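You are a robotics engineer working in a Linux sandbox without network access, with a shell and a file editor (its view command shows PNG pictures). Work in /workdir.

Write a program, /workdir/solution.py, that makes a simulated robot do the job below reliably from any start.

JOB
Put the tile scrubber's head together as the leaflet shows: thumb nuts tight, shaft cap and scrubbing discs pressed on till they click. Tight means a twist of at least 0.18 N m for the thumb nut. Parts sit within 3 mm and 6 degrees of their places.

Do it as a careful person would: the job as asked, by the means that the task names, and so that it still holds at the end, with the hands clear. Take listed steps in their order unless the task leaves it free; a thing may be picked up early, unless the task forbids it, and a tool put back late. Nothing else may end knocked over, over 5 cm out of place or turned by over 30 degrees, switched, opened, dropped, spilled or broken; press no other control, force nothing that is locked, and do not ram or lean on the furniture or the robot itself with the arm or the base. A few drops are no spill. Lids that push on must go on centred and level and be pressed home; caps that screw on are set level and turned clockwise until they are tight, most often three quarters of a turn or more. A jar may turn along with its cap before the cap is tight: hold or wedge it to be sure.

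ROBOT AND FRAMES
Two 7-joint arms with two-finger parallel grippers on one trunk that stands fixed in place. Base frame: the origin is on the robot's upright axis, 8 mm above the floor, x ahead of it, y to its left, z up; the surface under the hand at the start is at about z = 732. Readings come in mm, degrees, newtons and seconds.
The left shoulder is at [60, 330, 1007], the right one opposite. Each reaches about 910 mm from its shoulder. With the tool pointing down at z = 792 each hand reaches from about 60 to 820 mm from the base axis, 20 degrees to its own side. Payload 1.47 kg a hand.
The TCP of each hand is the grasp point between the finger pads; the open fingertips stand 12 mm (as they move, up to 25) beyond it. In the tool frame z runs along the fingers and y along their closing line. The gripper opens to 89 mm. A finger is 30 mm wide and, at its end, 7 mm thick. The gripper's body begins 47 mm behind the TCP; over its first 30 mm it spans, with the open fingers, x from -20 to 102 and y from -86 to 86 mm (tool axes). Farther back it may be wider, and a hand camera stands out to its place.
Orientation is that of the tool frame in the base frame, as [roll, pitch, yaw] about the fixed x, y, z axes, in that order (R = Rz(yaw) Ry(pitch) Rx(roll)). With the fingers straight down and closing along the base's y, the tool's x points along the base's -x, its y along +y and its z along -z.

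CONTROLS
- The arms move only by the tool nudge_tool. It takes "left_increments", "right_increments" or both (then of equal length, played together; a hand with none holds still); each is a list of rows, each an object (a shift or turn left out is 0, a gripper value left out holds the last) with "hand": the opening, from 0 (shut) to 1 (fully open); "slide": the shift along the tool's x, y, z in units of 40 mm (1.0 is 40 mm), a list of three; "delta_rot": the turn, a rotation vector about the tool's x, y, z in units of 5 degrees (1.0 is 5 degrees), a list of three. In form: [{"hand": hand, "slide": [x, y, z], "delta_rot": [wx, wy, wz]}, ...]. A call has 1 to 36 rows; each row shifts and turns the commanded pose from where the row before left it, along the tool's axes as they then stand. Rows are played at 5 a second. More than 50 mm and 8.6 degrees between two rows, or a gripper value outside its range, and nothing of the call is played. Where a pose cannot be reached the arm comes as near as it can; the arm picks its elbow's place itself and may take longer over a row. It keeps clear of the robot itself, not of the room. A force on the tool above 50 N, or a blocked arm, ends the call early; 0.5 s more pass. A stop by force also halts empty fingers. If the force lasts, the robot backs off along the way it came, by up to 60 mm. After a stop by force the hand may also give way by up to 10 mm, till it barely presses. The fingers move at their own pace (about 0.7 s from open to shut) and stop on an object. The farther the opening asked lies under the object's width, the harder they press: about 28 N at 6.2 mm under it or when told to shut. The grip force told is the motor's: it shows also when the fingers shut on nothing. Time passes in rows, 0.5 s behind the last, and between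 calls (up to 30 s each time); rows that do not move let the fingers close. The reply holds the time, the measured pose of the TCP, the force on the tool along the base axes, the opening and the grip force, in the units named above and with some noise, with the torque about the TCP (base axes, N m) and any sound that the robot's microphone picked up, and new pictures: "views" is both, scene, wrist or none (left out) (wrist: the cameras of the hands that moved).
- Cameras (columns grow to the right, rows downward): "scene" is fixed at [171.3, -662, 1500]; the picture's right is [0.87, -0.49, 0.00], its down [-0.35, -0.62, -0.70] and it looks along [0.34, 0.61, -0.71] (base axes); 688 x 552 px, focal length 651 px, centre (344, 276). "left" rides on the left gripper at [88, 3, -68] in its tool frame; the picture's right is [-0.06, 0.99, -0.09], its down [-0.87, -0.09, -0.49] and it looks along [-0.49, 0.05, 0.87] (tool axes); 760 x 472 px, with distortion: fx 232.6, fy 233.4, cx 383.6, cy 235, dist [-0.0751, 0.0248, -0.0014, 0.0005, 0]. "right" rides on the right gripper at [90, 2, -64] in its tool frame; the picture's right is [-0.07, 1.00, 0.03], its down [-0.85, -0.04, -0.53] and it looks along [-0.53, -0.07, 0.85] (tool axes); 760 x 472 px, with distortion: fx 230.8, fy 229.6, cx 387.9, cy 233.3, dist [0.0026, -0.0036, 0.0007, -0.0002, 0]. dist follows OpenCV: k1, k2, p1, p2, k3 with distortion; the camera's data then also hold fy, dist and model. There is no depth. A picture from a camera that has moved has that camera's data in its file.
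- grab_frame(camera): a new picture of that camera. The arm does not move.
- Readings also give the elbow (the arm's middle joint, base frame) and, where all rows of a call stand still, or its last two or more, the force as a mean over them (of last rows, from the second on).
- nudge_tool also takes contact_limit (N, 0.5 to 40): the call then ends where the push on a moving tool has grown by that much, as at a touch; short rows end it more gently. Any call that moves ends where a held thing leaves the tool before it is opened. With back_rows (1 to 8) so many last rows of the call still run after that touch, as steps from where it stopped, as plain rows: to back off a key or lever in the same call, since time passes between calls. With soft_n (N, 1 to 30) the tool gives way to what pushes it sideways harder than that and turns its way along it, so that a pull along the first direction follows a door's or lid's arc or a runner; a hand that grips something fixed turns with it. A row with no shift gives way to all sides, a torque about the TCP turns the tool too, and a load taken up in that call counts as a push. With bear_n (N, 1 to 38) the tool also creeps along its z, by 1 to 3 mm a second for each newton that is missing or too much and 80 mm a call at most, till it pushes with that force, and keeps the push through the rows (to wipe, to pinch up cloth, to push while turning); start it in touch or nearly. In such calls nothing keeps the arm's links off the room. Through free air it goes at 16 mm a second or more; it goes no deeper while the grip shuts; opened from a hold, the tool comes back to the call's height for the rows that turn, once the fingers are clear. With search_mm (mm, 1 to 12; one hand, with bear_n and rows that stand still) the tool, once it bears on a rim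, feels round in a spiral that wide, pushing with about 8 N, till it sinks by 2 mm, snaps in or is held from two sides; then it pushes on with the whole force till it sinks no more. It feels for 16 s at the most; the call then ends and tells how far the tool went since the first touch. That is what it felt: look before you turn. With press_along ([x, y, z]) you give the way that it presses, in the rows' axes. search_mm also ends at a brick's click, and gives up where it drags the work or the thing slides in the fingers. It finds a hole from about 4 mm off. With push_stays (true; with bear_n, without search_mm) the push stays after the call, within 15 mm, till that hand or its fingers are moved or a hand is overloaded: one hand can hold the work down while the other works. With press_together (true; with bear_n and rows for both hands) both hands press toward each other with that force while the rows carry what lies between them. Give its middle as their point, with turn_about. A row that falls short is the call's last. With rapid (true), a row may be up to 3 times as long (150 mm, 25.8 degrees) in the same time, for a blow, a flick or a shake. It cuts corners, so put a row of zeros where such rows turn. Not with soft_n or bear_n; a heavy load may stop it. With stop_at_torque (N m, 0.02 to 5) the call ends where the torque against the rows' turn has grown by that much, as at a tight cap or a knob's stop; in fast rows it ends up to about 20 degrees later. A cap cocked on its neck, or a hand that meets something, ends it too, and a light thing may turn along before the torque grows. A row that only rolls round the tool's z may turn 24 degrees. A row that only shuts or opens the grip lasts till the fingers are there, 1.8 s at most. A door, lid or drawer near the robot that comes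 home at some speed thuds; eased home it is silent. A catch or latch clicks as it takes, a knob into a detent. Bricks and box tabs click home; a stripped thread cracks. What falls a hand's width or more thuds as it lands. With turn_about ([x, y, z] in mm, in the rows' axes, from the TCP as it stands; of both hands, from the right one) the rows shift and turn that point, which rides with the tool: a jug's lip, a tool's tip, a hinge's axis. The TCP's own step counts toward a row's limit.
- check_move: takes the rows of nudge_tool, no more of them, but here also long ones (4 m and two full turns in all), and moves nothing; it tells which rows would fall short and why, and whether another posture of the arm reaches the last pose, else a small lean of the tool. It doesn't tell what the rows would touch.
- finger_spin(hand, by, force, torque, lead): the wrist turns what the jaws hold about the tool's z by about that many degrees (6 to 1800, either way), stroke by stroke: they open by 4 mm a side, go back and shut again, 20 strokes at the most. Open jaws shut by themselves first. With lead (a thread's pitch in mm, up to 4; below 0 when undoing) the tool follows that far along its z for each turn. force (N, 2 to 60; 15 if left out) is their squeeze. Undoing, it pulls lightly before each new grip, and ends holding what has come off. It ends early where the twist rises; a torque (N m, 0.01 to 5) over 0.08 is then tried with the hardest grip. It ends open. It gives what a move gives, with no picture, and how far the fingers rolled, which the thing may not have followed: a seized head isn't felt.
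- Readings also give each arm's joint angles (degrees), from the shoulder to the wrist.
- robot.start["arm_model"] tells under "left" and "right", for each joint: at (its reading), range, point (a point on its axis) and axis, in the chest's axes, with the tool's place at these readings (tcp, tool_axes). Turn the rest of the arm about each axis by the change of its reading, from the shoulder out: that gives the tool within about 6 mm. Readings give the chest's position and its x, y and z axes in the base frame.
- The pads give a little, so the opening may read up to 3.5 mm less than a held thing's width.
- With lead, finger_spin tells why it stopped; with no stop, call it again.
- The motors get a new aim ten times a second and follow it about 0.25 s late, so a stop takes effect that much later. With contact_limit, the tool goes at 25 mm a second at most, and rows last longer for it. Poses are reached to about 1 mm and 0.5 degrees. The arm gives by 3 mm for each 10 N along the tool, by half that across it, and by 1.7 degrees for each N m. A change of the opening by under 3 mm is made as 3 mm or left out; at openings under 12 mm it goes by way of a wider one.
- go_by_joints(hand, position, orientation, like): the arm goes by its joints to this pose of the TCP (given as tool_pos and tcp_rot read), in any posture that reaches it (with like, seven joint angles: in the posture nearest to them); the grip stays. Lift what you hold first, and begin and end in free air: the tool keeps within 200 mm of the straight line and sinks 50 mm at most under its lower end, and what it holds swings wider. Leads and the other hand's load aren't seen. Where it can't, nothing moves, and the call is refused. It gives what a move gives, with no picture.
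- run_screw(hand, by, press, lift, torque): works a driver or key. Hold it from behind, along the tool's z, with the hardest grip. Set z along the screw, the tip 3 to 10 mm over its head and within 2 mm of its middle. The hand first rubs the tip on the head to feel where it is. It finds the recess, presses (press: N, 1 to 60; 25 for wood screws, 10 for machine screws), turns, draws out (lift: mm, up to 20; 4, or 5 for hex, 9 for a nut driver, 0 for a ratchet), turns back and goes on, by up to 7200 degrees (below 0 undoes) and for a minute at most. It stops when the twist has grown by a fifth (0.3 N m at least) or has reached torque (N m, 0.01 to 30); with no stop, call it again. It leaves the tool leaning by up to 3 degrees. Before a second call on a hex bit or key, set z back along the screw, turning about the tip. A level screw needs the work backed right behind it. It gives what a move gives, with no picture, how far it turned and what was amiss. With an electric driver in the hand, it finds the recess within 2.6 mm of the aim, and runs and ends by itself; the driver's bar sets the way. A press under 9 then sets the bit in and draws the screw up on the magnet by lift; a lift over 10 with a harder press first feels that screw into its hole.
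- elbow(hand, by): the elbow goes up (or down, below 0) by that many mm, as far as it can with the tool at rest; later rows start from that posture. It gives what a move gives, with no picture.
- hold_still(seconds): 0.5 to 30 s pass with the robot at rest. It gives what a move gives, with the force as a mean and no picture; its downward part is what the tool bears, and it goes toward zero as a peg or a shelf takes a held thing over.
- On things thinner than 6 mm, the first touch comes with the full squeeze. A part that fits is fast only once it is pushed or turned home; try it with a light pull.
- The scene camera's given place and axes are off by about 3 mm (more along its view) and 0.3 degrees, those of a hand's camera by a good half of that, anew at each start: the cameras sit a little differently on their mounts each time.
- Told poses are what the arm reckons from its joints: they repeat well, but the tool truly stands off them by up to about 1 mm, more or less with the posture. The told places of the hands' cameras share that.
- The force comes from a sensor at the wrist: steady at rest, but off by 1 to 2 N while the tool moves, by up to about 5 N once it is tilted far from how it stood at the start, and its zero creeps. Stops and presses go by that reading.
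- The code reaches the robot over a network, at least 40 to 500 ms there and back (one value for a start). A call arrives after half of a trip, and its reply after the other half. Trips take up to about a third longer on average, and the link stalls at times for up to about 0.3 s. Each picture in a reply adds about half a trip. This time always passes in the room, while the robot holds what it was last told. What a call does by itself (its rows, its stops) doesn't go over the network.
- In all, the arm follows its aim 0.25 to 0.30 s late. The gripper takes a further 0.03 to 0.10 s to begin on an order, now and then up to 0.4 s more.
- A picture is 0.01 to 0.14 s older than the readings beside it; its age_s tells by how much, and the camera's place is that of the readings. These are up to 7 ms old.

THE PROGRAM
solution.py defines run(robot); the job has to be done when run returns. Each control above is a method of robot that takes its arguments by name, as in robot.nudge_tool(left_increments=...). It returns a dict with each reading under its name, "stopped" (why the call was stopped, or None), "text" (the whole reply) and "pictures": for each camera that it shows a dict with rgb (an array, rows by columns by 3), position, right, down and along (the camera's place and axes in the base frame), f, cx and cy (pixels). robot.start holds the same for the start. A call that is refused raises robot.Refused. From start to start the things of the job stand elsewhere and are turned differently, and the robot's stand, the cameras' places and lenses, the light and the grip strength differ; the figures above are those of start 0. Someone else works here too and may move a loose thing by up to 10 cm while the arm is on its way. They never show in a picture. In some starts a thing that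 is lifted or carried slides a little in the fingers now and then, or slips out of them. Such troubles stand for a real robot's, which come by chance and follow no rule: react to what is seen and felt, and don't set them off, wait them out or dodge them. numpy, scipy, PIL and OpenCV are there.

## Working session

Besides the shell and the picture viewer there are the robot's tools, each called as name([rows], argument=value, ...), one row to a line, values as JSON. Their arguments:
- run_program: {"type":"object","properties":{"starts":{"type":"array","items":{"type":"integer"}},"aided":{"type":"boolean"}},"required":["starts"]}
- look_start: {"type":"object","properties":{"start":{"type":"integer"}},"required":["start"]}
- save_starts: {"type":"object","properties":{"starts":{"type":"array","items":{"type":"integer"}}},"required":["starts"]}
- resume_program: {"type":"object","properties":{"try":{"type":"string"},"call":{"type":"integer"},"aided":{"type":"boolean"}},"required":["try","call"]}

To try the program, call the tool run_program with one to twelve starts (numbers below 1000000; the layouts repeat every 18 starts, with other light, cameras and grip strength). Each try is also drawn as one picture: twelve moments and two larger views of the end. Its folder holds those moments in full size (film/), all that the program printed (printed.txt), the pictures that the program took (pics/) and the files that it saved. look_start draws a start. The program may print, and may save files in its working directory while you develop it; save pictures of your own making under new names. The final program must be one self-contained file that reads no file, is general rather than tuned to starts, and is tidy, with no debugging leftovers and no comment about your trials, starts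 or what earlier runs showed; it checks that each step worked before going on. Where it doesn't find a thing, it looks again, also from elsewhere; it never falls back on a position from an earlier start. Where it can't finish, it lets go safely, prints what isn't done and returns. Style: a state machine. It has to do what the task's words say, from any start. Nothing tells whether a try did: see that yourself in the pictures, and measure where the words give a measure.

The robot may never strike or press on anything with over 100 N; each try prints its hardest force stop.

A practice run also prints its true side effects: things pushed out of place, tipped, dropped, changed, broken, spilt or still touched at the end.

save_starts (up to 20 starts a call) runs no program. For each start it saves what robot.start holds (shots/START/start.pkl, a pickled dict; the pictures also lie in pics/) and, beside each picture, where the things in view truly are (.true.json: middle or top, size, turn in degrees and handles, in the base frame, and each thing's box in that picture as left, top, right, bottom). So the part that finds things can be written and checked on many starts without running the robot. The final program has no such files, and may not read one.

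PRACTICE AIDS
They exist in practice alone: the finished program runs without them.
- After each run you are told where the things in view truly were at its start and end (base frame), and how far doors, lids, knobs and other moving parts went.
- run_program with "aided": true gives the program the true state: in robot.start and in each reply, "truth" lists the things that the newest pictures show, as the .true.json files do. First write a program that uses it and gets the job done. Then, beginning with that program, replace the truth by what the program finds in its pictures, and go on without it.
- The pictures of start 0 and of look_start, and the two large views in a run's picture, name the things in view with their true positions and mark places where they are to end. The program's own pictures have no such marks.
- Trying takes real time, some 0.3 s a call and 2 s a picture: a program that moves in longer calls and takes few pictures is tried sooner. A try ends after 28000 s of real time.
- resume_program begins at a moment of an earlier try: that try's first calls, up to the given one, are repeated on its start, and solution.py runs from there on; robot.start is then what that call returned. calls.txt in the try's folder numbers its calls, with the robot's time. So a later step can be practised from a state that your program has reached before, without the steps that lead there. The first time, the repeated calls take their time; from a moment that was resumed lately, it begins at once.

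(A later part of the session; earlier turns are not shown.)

View /workdir/m.png

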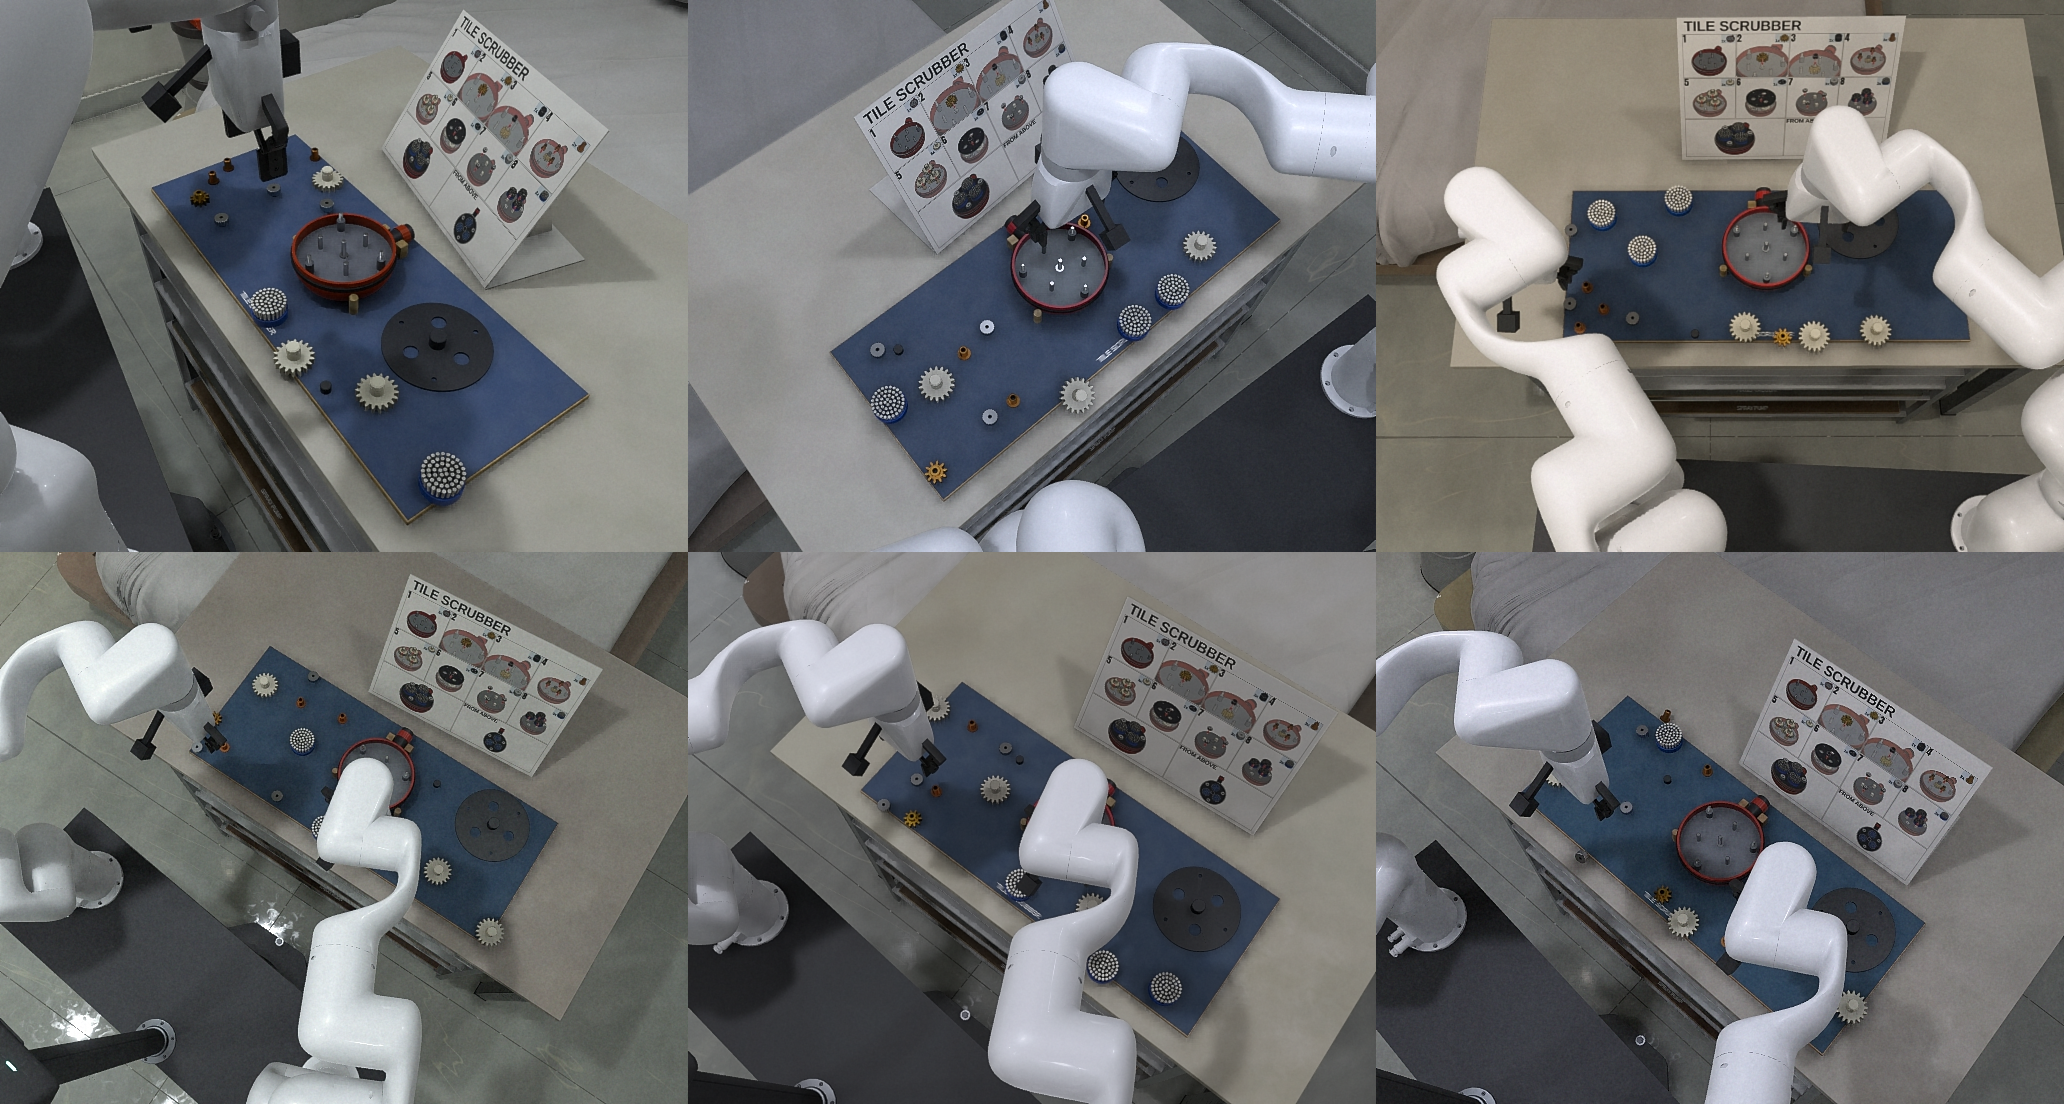

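View /workdir/l.png

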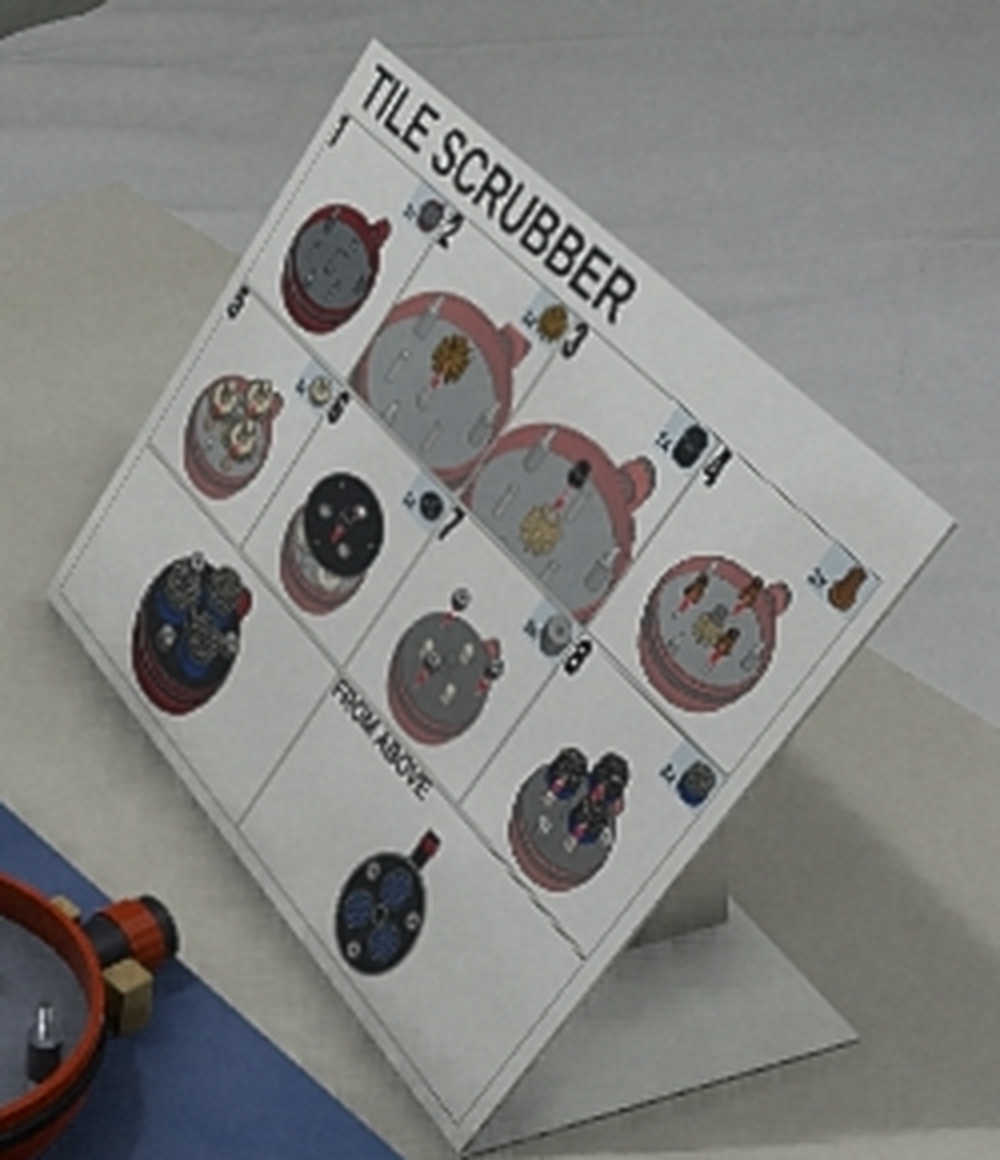

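```bash
cd /workdir; mkdir -p dev; cat > dev/base.py <<'E'
import numpy as np, pickle
from scipy.spatial.transform import Rotation as Rot
def down(yaw=0.0, pitch=0.0):
    return Rot.from_euler('z',yaw,degrees=True).as_matrix()@Rot.from_euler('y',-pitch,degrees=True).as_matrix()@np.diag([-1.,1,-1])
class Rig:
    def __init__(s,robot):
        s.robot=robot; s.r=robot.start; s.n=0
    def pos(s,h): return np.array(s.r[h+'_tool_pos'],float)
    def R(s,h): return Rot.from_euler('xyz',s.r[h+'_tcp_rot'],degrees=True).as_matrix()
    def rows(s,h,p,R=None,step=40.,ang=8.,hand=None):
        p0,R0=s.pos(h),s.R(h)
        if R is None: R=R0
        p=np.array(p,float)
        rv=Rot.from_matrix(R0.T@R).as_rotvec(degrees=True)
        n=int(max(1,np.ceil(np.linalg.norm(p-p0)/step),np.ceil(np.linalg.norm(rv)/ang)))
        rows=[];Rc=R0;dR=Rot.from_rotvec(rv/n,degrees=True).as_matrix()
        for i in range(n):
            row={'slide':(Rc.T@(p-p0)/n/40).tolist(),'delta_rot':(rv/n/5).tolist()}
            if hand is not None: row['hand']=hand/89.
            rows.append(row);Rc=Rc@dR
        return rows
    def move(s,h,p,R=None,step=40.,ang=8.,hand=None,**kw):
        rows=s.rows(h,p,R,step,ang,hand)
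        for i in range(0,len(rows),36):
            s.r=s.robot.nudge_tool(**{h+'_increments':rows[i:i+36]},**kw)
            if s.r['stopped']: print('stopped',s.r['stopped']); break
        return s.r
    def nudge(s,h,rows,**kw):
        s.r=s.robot.nudge_tool(**{h+'_increments':rows},**kw); return s.r
    def grip(s,h,w): return s.nudge(h,[{'hand':w/89.}])
    def show(s,h,tag=''):
        r=s.r
        extra={k:v for k,v in r.items() if not(k.startswith('left') or k.startswith('right') or k.startswith('chest') or k in('text','pictures','truth','t','arm_model')) and v}
        print(tag,'t',r['t'],r[h+'_tool_pos'],r[h+'_tcp_rot'],'F',r[h+'_contact_force'],'T',r[h+'_wrist_torque'],'w',r[h+'_grip_width'],r[h+'_finger_force'],extra)
    def snap(s,cam,name):
        r=s.robot.grab_frame(camera=cam)
        d=dict(r); d['last']={k:v for k,v in s.r.items() if k!='pictures'}
        pickle.dump(d,open(name+'.pkl','wb'))
        return r
E
cat dev/base.py > solution.py; cat >> solution.py <<'E'
def run(robot):
    g=Rig(robot)
    print(robot.start['truth'])
    print([a for a in dir(robot) if not a.startswith('_')])
    h='right'
    g.move(h,[620,-30,960],down(0,25)); print(g.r['text']); print(g.r.keys())
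    r=g.snap(h,'leaf'); print(r['text']); print(r.keys())
    g.move(h,[690,60,900],down(0,20)); g.snap(h,'leaf2')
    g.move(h,[690,-110,900],down(0,20)); g.snap(h,'leaf3')
    g.move(h,[600,-4,860],down(0)); g.show(h); g.snap(h,'hous')
    g.move(h,[575,-4,845],down(0)); g.show(h); g.snap(h,'hous2')
    g.move(h,[600,-208,860],down(0)); g.move(h,[610,-208,810],down(0)); g.snap(h,'cover')
    g.move(h,[480,-240,810],down(0)); g.snap(h,'gear')
    g.move(h,[430,-198,805],down(0)); g.snap(h,'cap')
    g.move(h,[490,-390,810],down(0)); g.snap(h,'disc')
    h='left'
    g.move(h,[440,279,800],down(0)); g.show(h); g.snap(h,'pinion')
    g.move(h,[480,279,790],down(0)); g.show(h); g.snap(h,'pinion2')
    g.move(h,[560,232,790],down(0)); g.show(h); g.snap(h,'nut')
E
```

```text
(no output)
```

run_program(starts=[0], aided=true)

```text
start 0: the program ran to its end; ended at 23 s after 25 calls; force stops 0; side effects: none; picture: runs/002_start0/film.png
truly, at the start (base frame, mm): brass pinion middle [395.0, 279.0, 755.0], turned 0.0 degrees; gear cover middle [579.0, -208.0, 756.0], turned 81.0 degrees; bronze bush middle [438.0, 323.0, 755.0], turned 176.0 degrees; nylon gear middle [457.0, -240.0, 761.0], turned 87.0 degrees; bronze bush middle [640.0, 296.0, 755.0], turned 140.0 degrees; nylon gear middle [623.0, 213.0, 761.0], turned -133.0 degrees; bronze bush middle [478.0, 348.0, 755.0], turned 34.0 degrees; nylon gear middle [385.0, -131.0, 761.0], turned -179.0 degrees; shaft cap middle [401.0, -198.0, 750.0], turned -70.0 degrees; thumb nut middle [406.0, 200.0, 752.0], turned 73.0 degrees; scrubbing disc middle [562.0, 326.0, 760.0], turned -84.0 degrees; thumb nut middle [522.0, 232.0, 752.0], turned -156.0 degrees; scrubbing disc middle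 [392.0, -33.0, 760.0], turned -101.0 degrees; thumb nut middle [586.0, 145.0, 752.0], turned 126.0 degrees; scrubbing disc middle [459.0, -390.0, 760.0], turned -154.0 degrees; scrubber housing middle [563.0, -4.0, 780.0], turned -85.0 degrees
truly, at the end (base frame, mm): gear cover middle [579.0, -208.0, 756.0], turned 81.0 degrees; bronze bush middle [438.0, 323.0, 755.0], turned 176.0 degrees; nylon gear middle [457.0, -240.0, 761.0], turned 87.0 degrees; bronze bush middle [640.0, 296.0, 755.0], turned 140.0 degrees; nylon gear middle [623.0, 213.0, 761.0], turned -133.0 degrees; bronze bush middle [478.0, 348.0, 755.0], turned 34.0 degrees; scrubbing disc middle [562.0, 326.0, 760.0], turned -84.0 degrees; thumb nut middle [522.0, 232.0, 752.0], turned -156.0 degrees; thumb nut middle [586.0, 145.0, 752.0], turned 126.0 degrees; scrubbing disc middle [459.0, -390.0, 760.0], turned -154.0 degrees; scrubber housing middle [563.0, -4.0, 780.0], turned -85.0 degrees; tile scrubber board middle [521.0, -8.0, 755.0], turned -85.0 degrees; tile scrubber leaflet middle [842.0, 48.0, 865.0], turned -98.0 degrees
, 752.0], 'size': [26.0, 26.0, 16.0], 'yaw': -156.0, 'tilt': 0, 'foot_top_z': [744.0, 760.0]}, {'name': 'scrubbing disc', 'centre': [392.0, -33.0, 760.0], 'size': [56.0, 56.0, 31.0], 'yaw': -101.0, 'tilt': 0, 'foot_top_z': [744.0, 775.0]}, {'name': 'thumb nut', 'centre': [586.0, 145.0, 752.0], 'size': [26.0, 26.0, 16.0], 'yaw': 126.0, 'tilt': 0, 'foot_top_z': [744.0, 760.0]}, {'name': 'scrubbing disc', 'centre': [459.0, -390.0, 760.0], 'size': [56.0, 56.0, 31.0], 'yaw': -154.0, 'tilt': 0, 'foot_top_z': [744.0, 775.0]}, {'name': 'scrubber housing', 'centre': [563.0, -4.0, 780.0], 'size': [164.0, 217.0, 71.0], 'yaw': -85.0, 'tilt': 0, 'foot_top_z': [744.0, 815.0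]}]
['Refused', 'start']
t: 2.1
left_tool_pos: [353.5, 298.4, 1101.1]
left_tcp_rot: [180.0, 0.0, -179.9]
left_contact_force: [-0.1, -0.1, 0.1]
left_wrist_torque: [0.01, 0.0, 0.0]
left_grip_width: 88.9
left_finger_force: 0.1
left_joint angles: [-59.0, -51.5, 37.1, 123.9, 28.6, 99.8, 151.6]
left_elbow: [-16.9, 140.1, 1221.9]
right_tool_pos: [620.3, -30.0, 959.5]
right_tcp_rot: [179.8, 24.7, 179.8]
right_contact_force: [0.2, 0.6, -0.1]
right_wrist_torque: [-0.08, 0.03, -0.03]
right_grip_width: 88.9
right_finger_force: 0.1
right_joint angles: [37.0, 18.4, -6.5, 102.4, -16.6, 39.0, -137.6]
right_elbow: [177.0, -249.1, 1268.1]
right joints allow a turn about the tool's z of: [360.0, -40.0]
chest position: [0.1, -0.1, 1007.1]
chest axes: [[1.0, 0.0, 0.0], [0.0, 1.0, 0.0], [0.0, 0.0, 1.0]]
dict_keys(['stopped', 'text', 't', 'left_tool_pos', 'left_tcp_rot', 'left_contact_force', 'left_wrist_torque', 'left_grip_width', 'left_finger_force', 'left_joint angles', 'left_elbow', 'right_tool_pos', 'right_tcp_rot', 'right_contact_force', 'right_wrist_torque', 'right_grip_width', 'right_finger_force', 'right_joint angles', 'right_elbow', "right joints allow a turn about the tool's z of", 'chest position', 'chest axes', 'truth', 'pictures'])
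taken
dict_keys(['stopped', 'text', 'taken', 'truth', 'pictures'])
 t 8.5 [600.5, -4.6, 859.5] [-179.8, -0.1, -180.0] F [0.0, -0.1, 0.0] T [0.01, 0.0, 0.0] w 88.9 0.1 {}
 t 9.6 [575.0, -3.8, 845.0] [-179.8, -0.1, -180.0] F [0.0, 0.0, 0.2] T [-0.01, 0.01, 0.0] w 88.9 0.1 {}
 t 20.1 [439.9, 278.7, 800.1] [-179.9, -0.2, -180.0] F [0.3, -0.4, 0.2] T [0.07, 0.04, 0.0] w 88.9 0.1 {}
 t 21.2 [479.8, 278.9, 789.2] [-180.0, -0.1, -180.0] F [0.2, 0.1, 0.1] T [-0.01, 0.03, 0.0] w 88.9 0.1 {}
 t 22.5 [560.1, 232.1, 791.5] [179.9, -0.1, 180.0] F [0.0, -0.2, 0.1] T [0.01, 0.0, 0.0] w 88.9 0.0 {}
```

```bash
cd /workdir; ls . runs/002_start0 runs/002_start0/pics; cat runs/002_start0/calls.txt | head -8 | cut -c1-250; cat > dev/mont.py <<'E'
import sys
from PIL import Image
# mont.py out cols scale crop(x0,y0,x1,y1 or -) files...
out,cols,sc,crop=sys.argv[1],int(sys.argv[2]),float(sys.argv[3]),sys.argv[4]
ims=[Image.open(f).convert('RGB') for f in sys.argv[5:]]
if crop!='-': ims=[i.crop(tuple(map(int,crop.split(',')))) for i in ims]
ims=[i.resize((int(i.width*sc),int(i.height*sc)),Image.BICUBIC) for i in ims]
w=max(i.width for i in ims);h=max(i.height for i in ims)
W=Image.new('RGB',(w*cols,h*((len(ims)+cols-1)//cols)))
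for k,i in enumerate(ims): W.paste(i,(w*(k%cols),h*(k//cols)))
W.save(out)
E
python3 dev/mont.py m.png 2 1.3 - $(ls runs/002_start0/pics/*.png | grep -v 000_ | head -4)
```

```text
.:
dev
l.png
m.png
pics
runs
shots
solution.py
start0
summ.py

runs/002_start0:
calls.txt
cap.pkl
cover.pkl
disc.pkl
film
film.png
gear.pkl
hous.pkl
hous2.pkl
leaf.pkl
leaf2.pkl
leaf3.pkl
nut.pkl
pics
pinion.pkl
pinion2.pkl
printed.txt
solution.py

runs/002_start0/pics:
000_left.json
000_left.png
000_right.json
000_right.png
000_scene.json
000_scene.png
002_right.json
002_right.png
004_right.json
004_right.png
007_right.json
007_right.png
009_right.json
009_right.png
011_right.json
011_right.png
015_right.json
015_right.png
017_right.json
017_right.png
019_right.json
019_right.png
022_right.json
022_right.png
024_left.json
024_left.png
026_left.json
026_left.png
028_left.json
028_left.png
1 2.1 s nudge_tool
2 2.2 s grab_frame
3 3.8 s nudge_tool
4 3.9 s grab_frame
5 6.3 s nudge_tool
6 6.3 s grab_frame
7 8.5 s nudge_tool
8 8.6 s grab_frame
```

View /workdir/m.png

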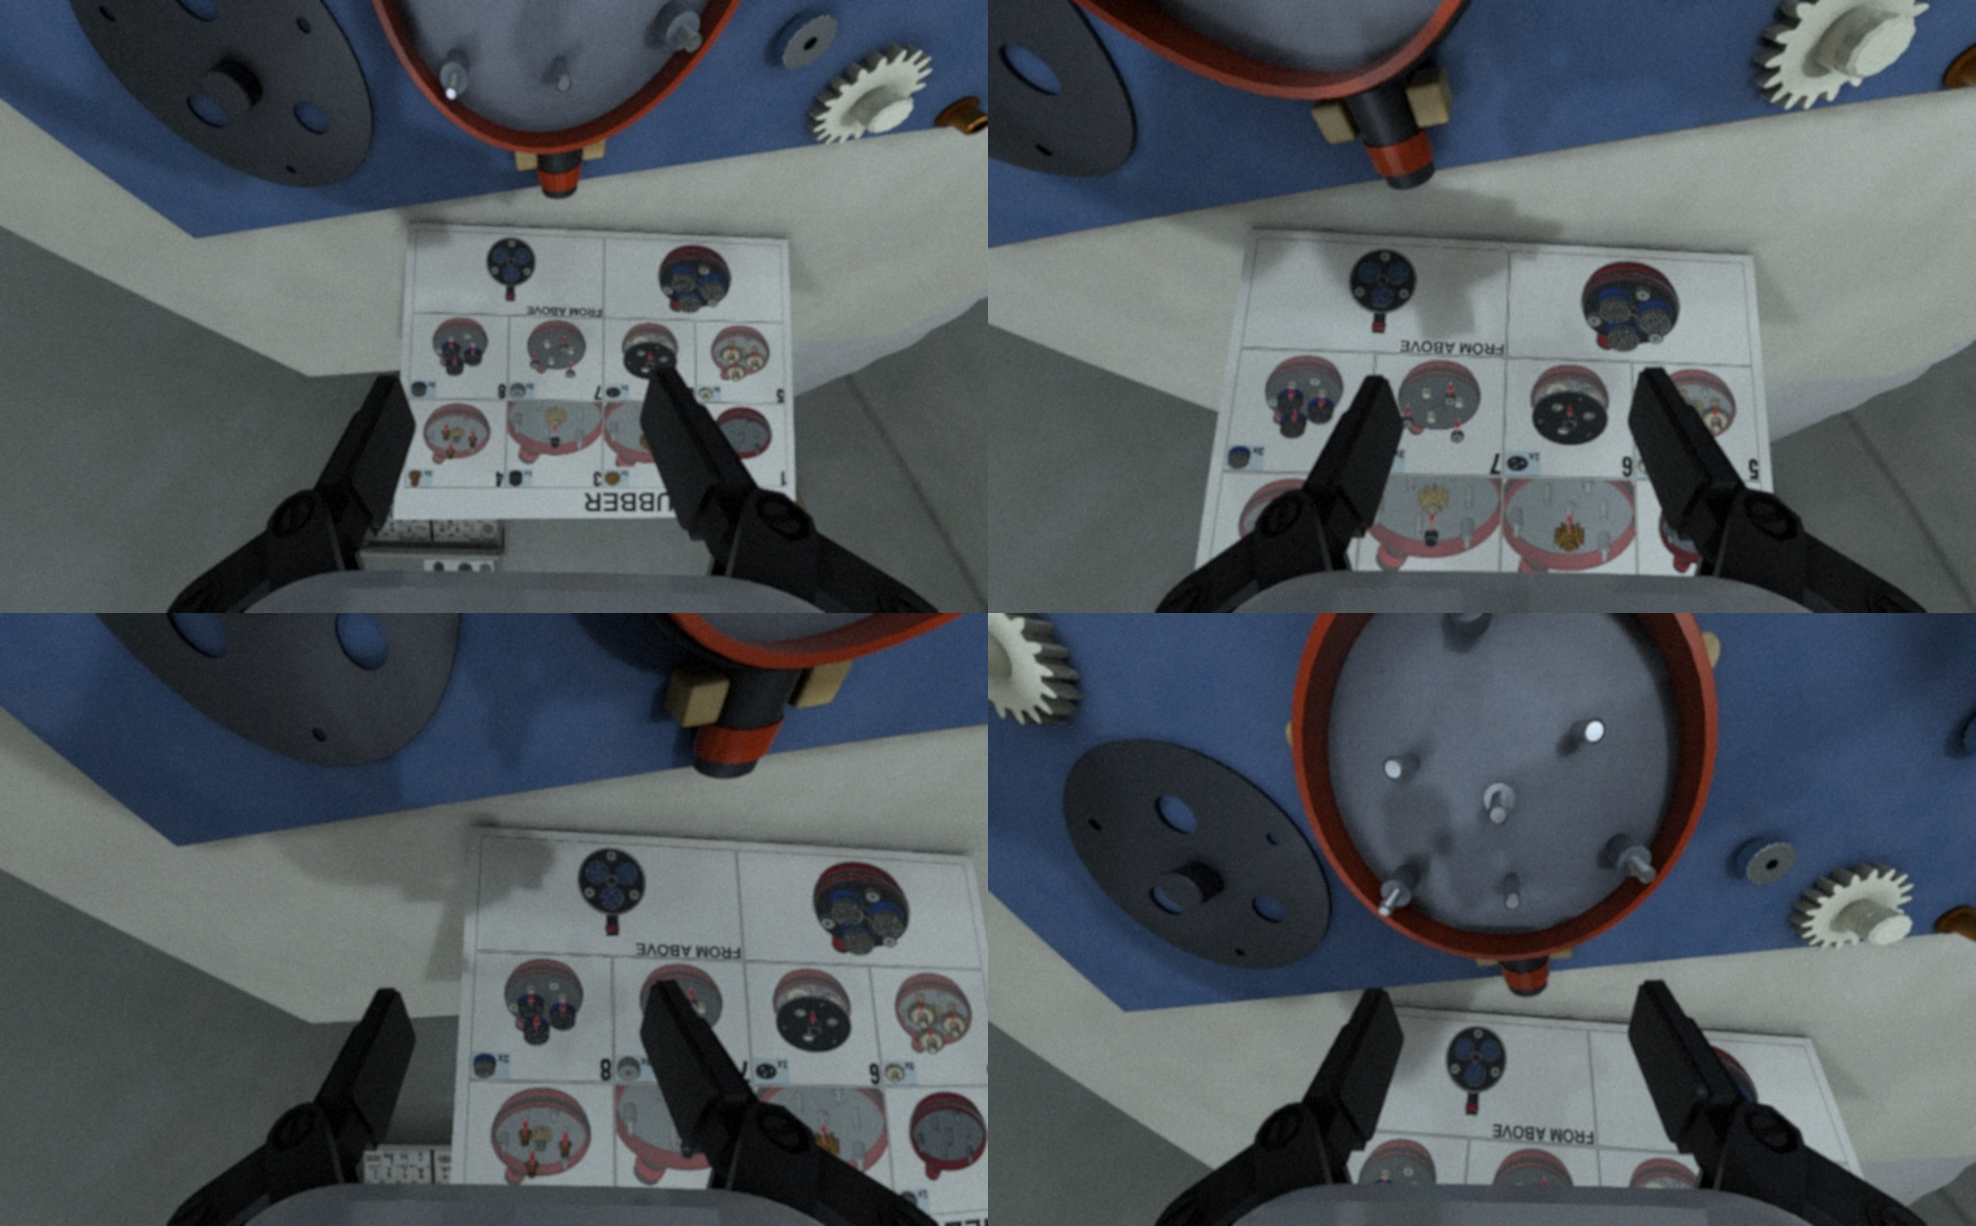

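View /workdir/runs/002_start0/film.png

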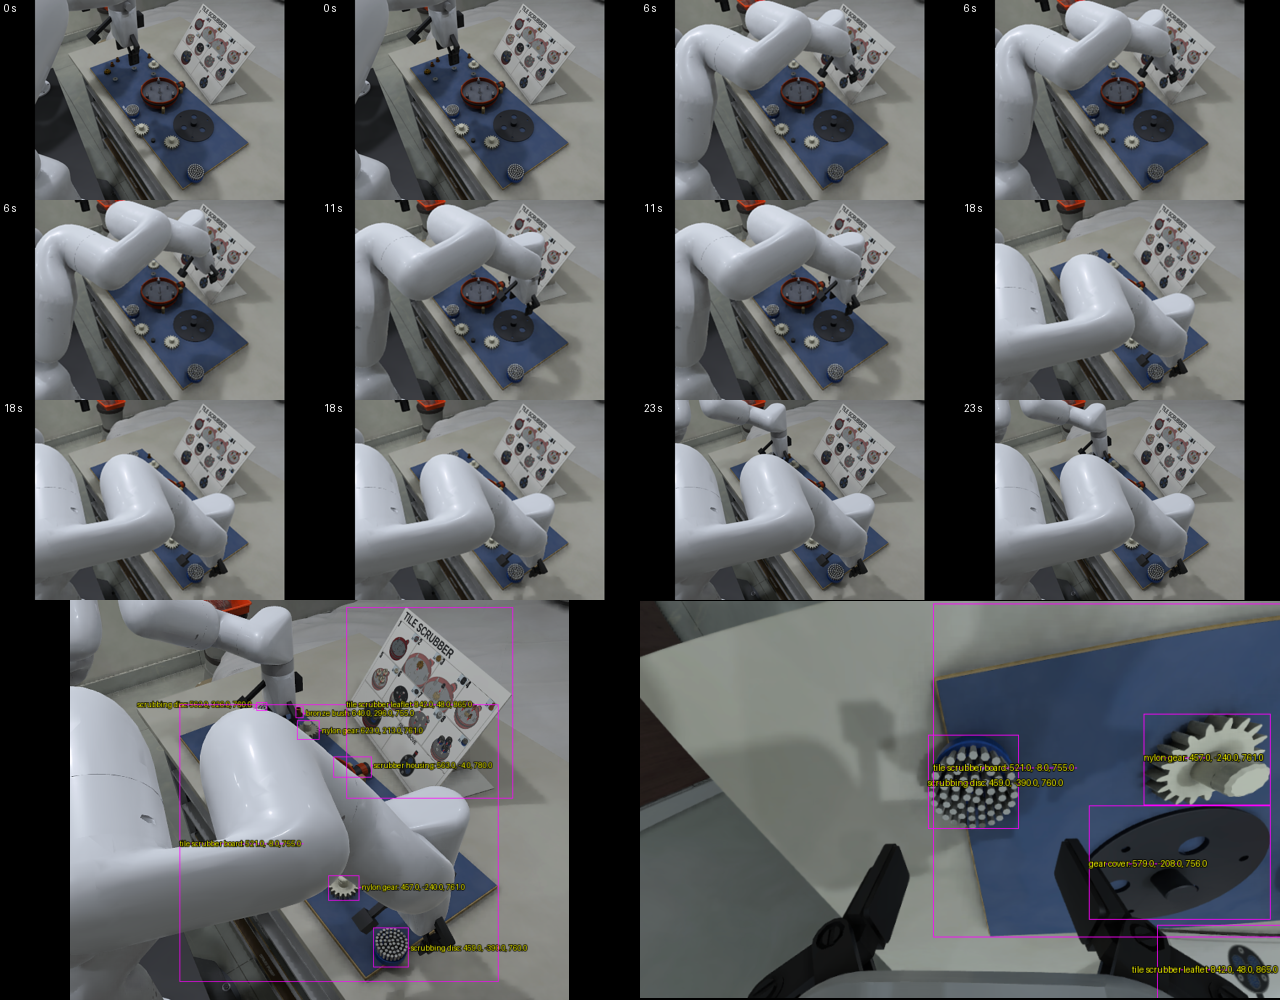

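```bash
cd /workdir; P=runs/002_start0/pics; python3 dev/mont.py m.png 2 1.5 80,0,680,330 $P/011_right.png $P/015_right.png $P/017_right.png $P/019_right.png $P/024_left.png $P/028_left.png
```

```text
(no output)
```

View /workdir/m.png

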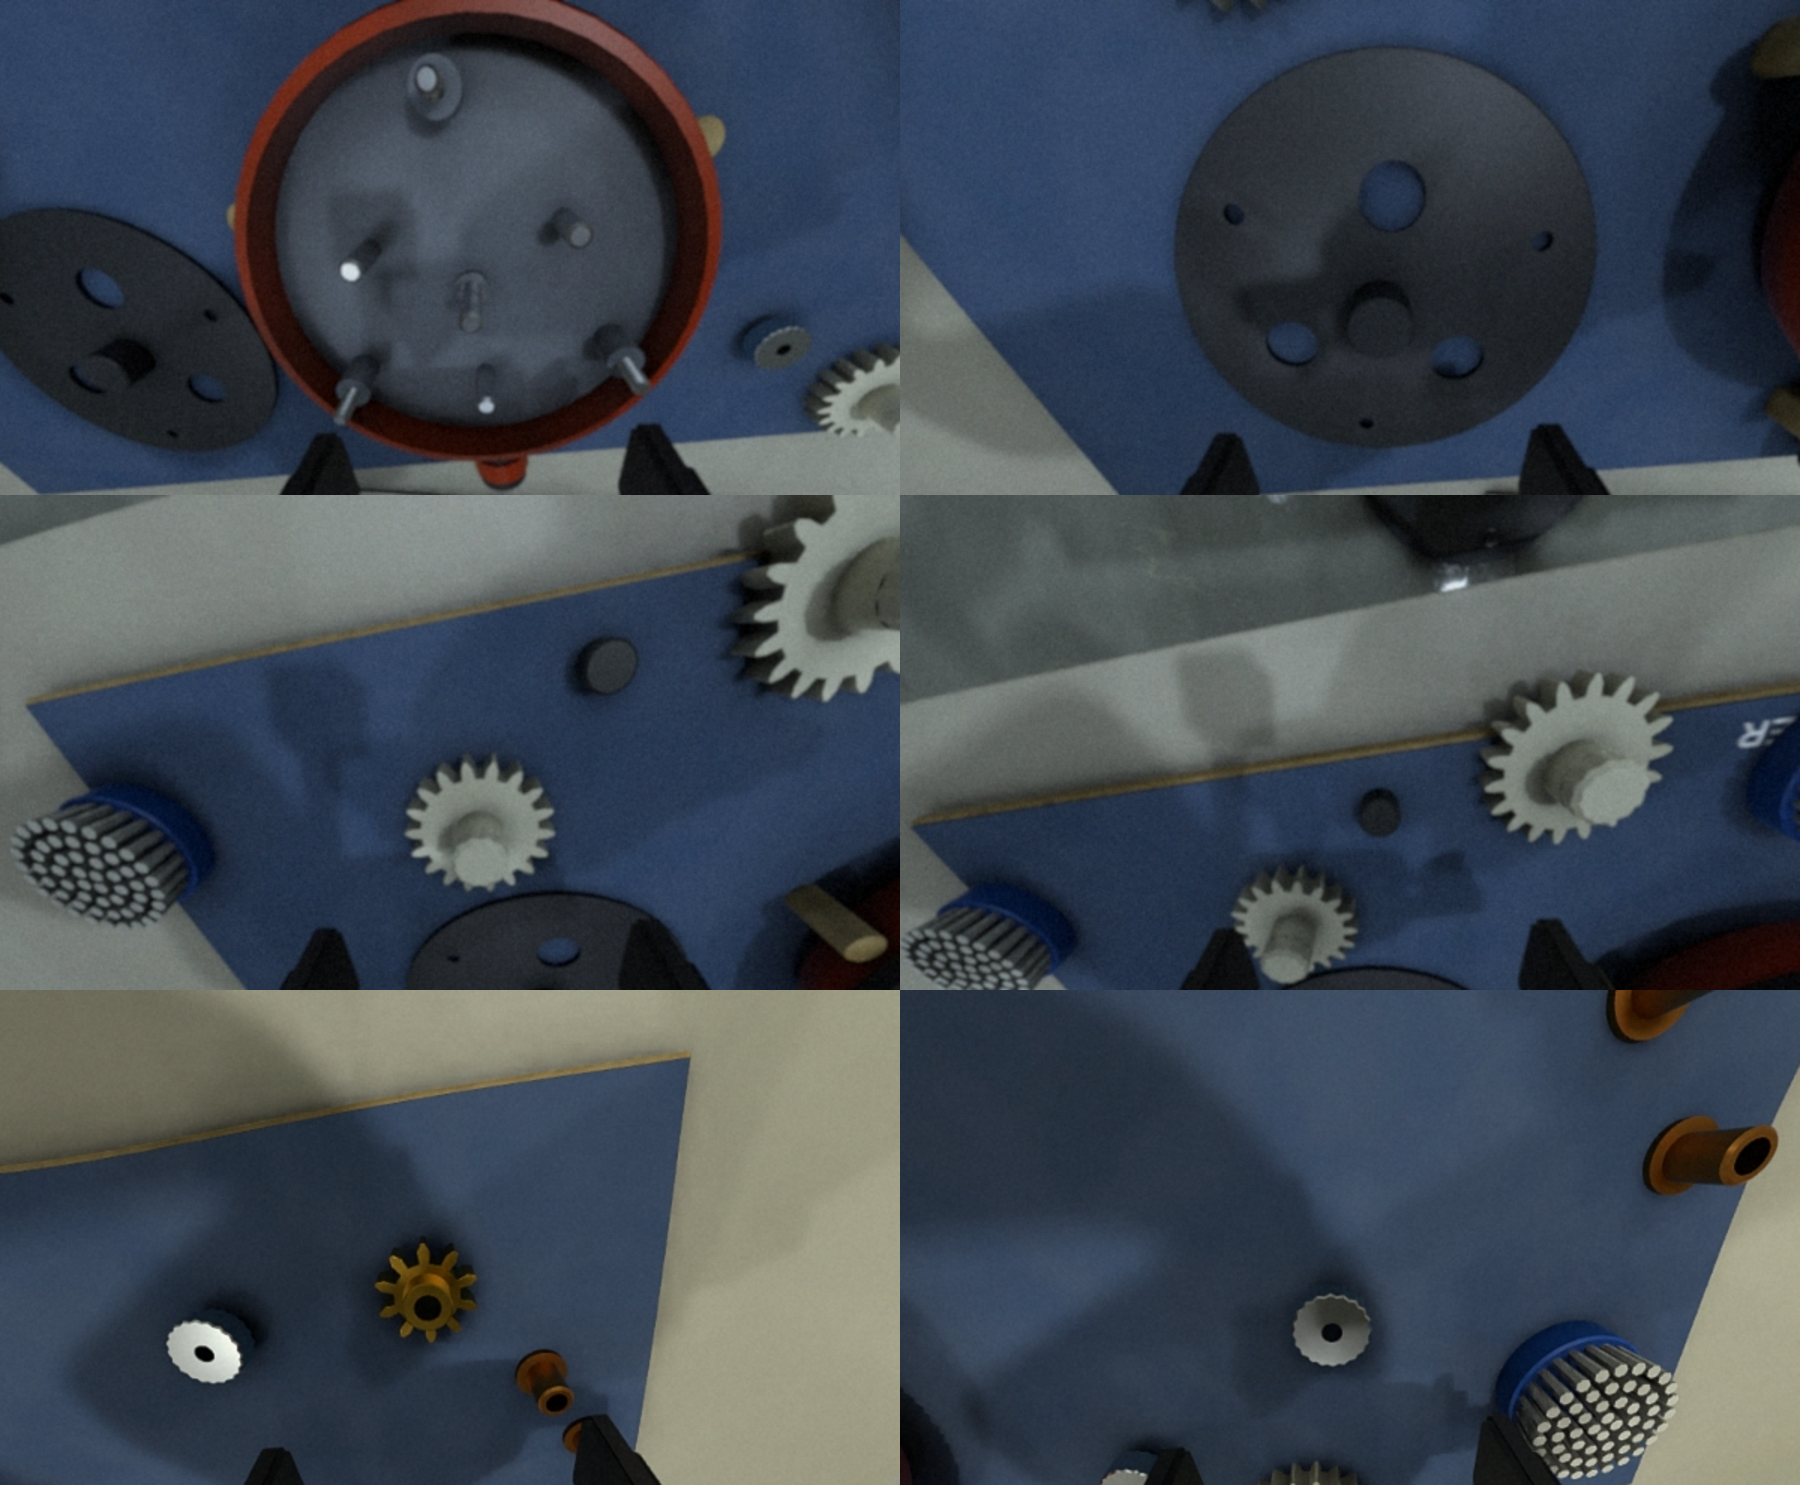

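save_starts(starts=[18,19,20,21,22,23,24,25,26,27,28,29,30,31,32,33,34,35])

```text
shots/18: start.pkl, pics/000_scene.true.json, pics/000_right.true.json, pics/000_left.true.json
shots/19: start.pkl, pics/000_scene.true.json, pics/000_right.true.json, pics/000_left.true.json
shots/20: start.pkl, pics/000_scene.true.json, pics/000_right.true.json, pics/000_left.true.json
shots/21: start.pkl, pics/000_scene.true.json, pics/000_right.true.json, pics/000_left.true.json
shots/22: start.pkl, pics/000_scene.true.json, pics/000_right.true.json, pics/000_left.true.json
shots/23: start.pkl, pics/000_scene.true.json, pics/000_right.true.json, pics/000_left.true.json
shots/24: start.pkl, pics/000_scene.true.json, pics/000_right.true.json, pics/000_left.true.json
shots/25: start.pkl, pics/000_scene.true.json, pics/000_right.true.json, pics/000_left.true.json
shots/26: start.pkl, pics/000_scene.true.json, pics/000_right.true.json, pics/000_left.true.json
shots/27: start.pkl, pics/000_scene.true.json, pics/000_right.true.json, pics/000_left.true.json
shots/28: start.pkl, pics/000_scene.true.json, pics/000_right.true.json, pics/000_left.true.json
shots/29: start.pkl, pics/000_scene.true.json, pics/000_right.true.json, pics/000_left.true.json
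shots/30: start.pkl, pics/000_scene.true.json, pics/000_right.true.json, pics/000_left.true.json
shots/31: start.pkl, pics/000_scene.true.json, pics/000_right.true.json, pics/000_left.true.json
shots/32: start.pkl, pics/000_scene.true.json, pics/000_right.true.json, pics/000_left.true.json
shots/33: start.pkl, pics/000_scene.true.json, pics/000_right.true.json, pics/000_left.true.json
shots/34: start.pkl, pics/000_scene.true.json, pics/000_right.true.json, pics/000_left.true.json
shots/35: start.pkl, pics/000_scene.true.json, pics/000_right.true.json, pics/000_left.true.json
```

save_starts(starts=[36,37,38,39,40,41,42,43,44,45,46,47,48,49,50,51,52,53])

```text
shots/36: start.pkl, pics/000_scene.true.json, pics/000_right.true.json, pics/000_left.true.json
shots/37: start.pkl, pics/000_scene.true.json, pics/000_right.true.json, pics/000_left.true.json
shots/38: start.pkl, pics/000_scene.true.json, pics/000_right.true.json, pics/000_left.true.json
shots/39: start.pkl, pics/000_scene.true.json, pics/000_right.true.json, pics/000_left.true.json
shots/40: start.pkl, pics/000_scene.true.json, pics/000_right.true.json, pics/000_left.true.json
shots/41: start.pkl, pics/000_scene.true.json, pics/000_right.true.json, pics/000_left.true.json
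shots/42: start.pkl, pics/000_scene.true.json, pics/000_right.true.json, pics/000_left.true.json
shots/43: start.pkl, pics/000_scene.true.json, pics/000_right.true.json, pics/000_left.true.json
shots/44: start.pkl, pics/000_scene.true.json, pics/000_right.true.json, pics/000_left.true.json
shots/45: start.pkl, pics/000_scene.true.json, pics/000_right.true.json, pics/000_left.true.json
shots/46: start.pkl, pics/000_scene.true.json, pics/000_right.true.json, pics/000_left.true.json
shots/47: start.pkl, pics/000_scene.true.json, pics/000_right.true.json, pics/000_left.true.json
shots/48: start.pkl, pics/000_scene.true.json, pics/000_right.true.json, pics/000_left.true.json
shots/49: start.pkl, pics/000_scene.true.json, pics/000_right.true.json, pics/000_left.true.json
shots/50: start.pkl, pics/000_scene.true.json, pics/000_right.true.json, pics/000_left.true.json
shots/51: start.pkl, pics/000_scene.true.json, pics/000_right.true.json, pics/000_left.true.json
shots/52: start.pkl, pics/000_scene.true.json, pics/000_right.true.json, pics/000_left.true.json
shots/53: start.pkl, pics/000_scene.true.json, pics/000_right.true.json, pics/000_left.true.json
```

```bash
cd /workdir; cat > summ.py <<'E'
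import json,pickle,sys,glob,numpy as np
rel=[]
for s in sorted(int(x.split('/')[1]) for x in glob.glob('shots/*')):
    th={}
    for c in ['scene','right','left']:
        for t in json.load(open(f'shots/{s}/pics/000_{c}.true.json'))['things']:
            th[(t['name'],tuple(t['centre']))]=t
    H=[t for t in th.values() if 'housing' in t['name']][0]
    C=[t for t in th.values() if 'cover' in t['name']][0]
    z=H['foot_top_z'][0]
    a=np.radians(H['yaw']+90);R=np.array([[np.cos(a),np.sin(a)],[-np.sin(a),np.cos(a)]])
    c=np.array(H['centre'][:2])-26.5*R[0]
    for t in th.values(): t['rel']=R@(np.array(t['centre'][:2])-c); rel.append([*t['rel'],*t['centre'][:2]])
    if s>=int(sys.argv[1]): print(s,len(th),c.round().astype(int),int(H['yaw']+90),int(z),'cov',C['rel'].astype(int),'; '.join(f"{t['name'].split()[-1]} {t['rel'].astype(int)} z{int(t['centre'][2]-z)} t{t['tilt']}" for k,t in sorted(th.items()) if t['tilt'] or abs(t['foot_top_z'][0]-z)>1))
rel=np.array(rel);print(rel.min(0),rel.max(0))
E
python3 summ.py 0
```

```text
0 16 [537  -6] 5 744 cov [  24 -204] 
1 16 [505 -32] 4 757 cov [  59 -295] gear [-186  118] z14 t21
2 16 [563  73] 3 749 cov [  72 -190] 
3 16 [618  -5] 6 757 cov [  55 -268] 
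4 16 [565 -16] 4 753 cov [  29 -273] 
5 16 [542  39] 4 761 cov [  41 -289] bush [160 289] z4 t35; nut [-184  195] z1 t66
6 16 [554   5] -3 745 cov [  21 -207] disc [ -89 -403] z11 t20
7 16 [598  19] 3 746 cov [  23 -245] 
8 16 [622  37] 3 749 cov [  12 -294] cap [-214 -157] z-4 t90; nut [154 228] z1 t62
9 16 [484 -50] 3 756 cov [  21 -251] gear [-183   18] z14 t24; disc [-188  -76] z11 t20; cap [-183   86] z-6 t0
10 16 [621 -52] 6 759 cov [  18 -301] 
11 16 [621 -59] -2 754 cov [  24 -232] 
12 16 [493 -90] -4 755 cov [  35 -225] nut [-184  345] z-1 t57
13 16 [612 105] 4 743 cov [  17 -262] disc [-188  -93] z11 t20; nut [-187  141] z-2 t23
14 16 [434  58] -1 760 cov [  20 -226] bush [-87 415] z-3 t104; gear [162 265] z13 t18
15 16 [469 -36] -2 760 cov [  55 -282] nut [-184   67] z0 t56
16 16 [ 577 -184] -6 748 cov [  35 -208] bush [-188  226] z4 t39; disc [-189 -379] z12 t19; cap [-184  138] z-6 t0
17 16 [ 465 -136] -2 751 cov [  71 -270] nut [-186  298] z0 t66; nut [-37 403] z0 t90
18 16 [537  -6] 5 744 cov [  24 -204] 
19 16 [505 -32] 4 757 cov [  59 -295] gear [-186  118] z14 t21
20 16 [563  73] 3 749 cov [  72 -190] 
21 16 [618  -5] 6 757 cov [  55 -268] 
22 16 [565 -16] 4 753 cov [  29 -273] 
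23 16 [542  39] 4 761 cov [  41 -289] bush [160 289] z4 t35; nut [-184  195] z1 t66
24 16 [554   5] -3 745 cov [  21 -207] disc [ -89 -403] z11 t20
25 16 [598  19] 3 746 cov [  23 -246] 
26 16 [622  37] 3 749 cov [  12 -294] cap [-214 -157] z-4 t90; nut [154 228] z1 t62
27 16 [484 -51] 3 756 cov [  21 -250] gear [-183   19] z14 t24; disc [-188  -75] z11 t20; cap [-183   87] z-6 t0
28 16 [621 -52] 6 759 cov [  18 -301] 
29 16 [621 -59] -2 754 cov [  24 -232] 
30 16 [493 -90] -4 755 cov [  35 -225] nut [-184  345] z-1 t57
31 16 [612 105] 4 743 cov [  17 -262] disc [-188  -93] z11 t20; nut [-187  141] z-2 t23
32 16 [434  58] -1 760 cov [  20 -226] bush [-87 415] z-3 t104; gear [162 265] z13 t18
33 16 [469 -36] -2 760 cov [  55 -282] nut [-184   67] z0 t56
34 16 [ 577 -184] -6 748 cov [  35 -208] bush [-188  226] z4 t39; disc [-189 -379] z12 t19; cap [-184  138] z-6 t0
35 16 [ 465 -136] -2 751 cov [  71 -270] nut [-186  298] z0 t66; nut [-37 403] z0 t90
36 16 [537  -6] 5 744 cov [  24 -204] 
37 16 [505 -32] 4 757 cov [  59 -295] gear [-186  118] z14 t21
38 16 [563  73] 3 749 cov [  72 -190] 
39 16 [618  -5] 6 757 cov [  55 -269] 
40 16 [565 -16] 4 753 cov [  29 -273] 
41 16 [542  39] 4 761 cov [  41 -289] bush [160 289] z4 t35; nut [-184  195] z1 t66
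42 16 [554   5] -3 745 cov [  21 -207] disc [ -89 -403] z11 t20
43 16 [598  19] 3 746 cov [  23 -246] 
44 16 [622  37] 3 749 cov [  12 -293] cap [-214 -157] z-4 t90; nut [154 229] z1 t62
45 16 [484 -50] 3 756 cov [  21 -251] gear [-183   18] z14 t24; disc [-188  -76] z11 t20; cap [-183   86] z-6 t0
46 16 [621 -52] 6 759 cov [  18 -301] 
47 16 [621 -59] -2 754 cov [  24 -232] 
48 16 [493 -90] -4 755 cov [  35 -224] nut [-184  345] z-1 t57
49 16 [612 105] 4 743 cov [  17 -262] disc [-188  -93] z11 t20; nut [-187  141] z-2 t23
50 16 [434  58] -1 760 cov [  20 -226] bush [-87 415] z-3 t104; gear [162 265] z13 t18
51 16 [469 -36] -2 760 cov [  55 -282] nut [-184   67] z0 t56
52 16 [ 577 -184] -6 748 cov [  35 -208] bush [-188  226] z4 t39; disc [-189 -379] z12 t19; cap [-184  138] z-6 t0
53 16 [ 465 -136] -2 751 cov [  71 -270] nut [-186  298] z0 t66; nut [-37 403] z0 t90
[-214.07916462 -403.6259513   265.         -542.        ] [162.88854212 415.06908139 765.         475.        ]
```

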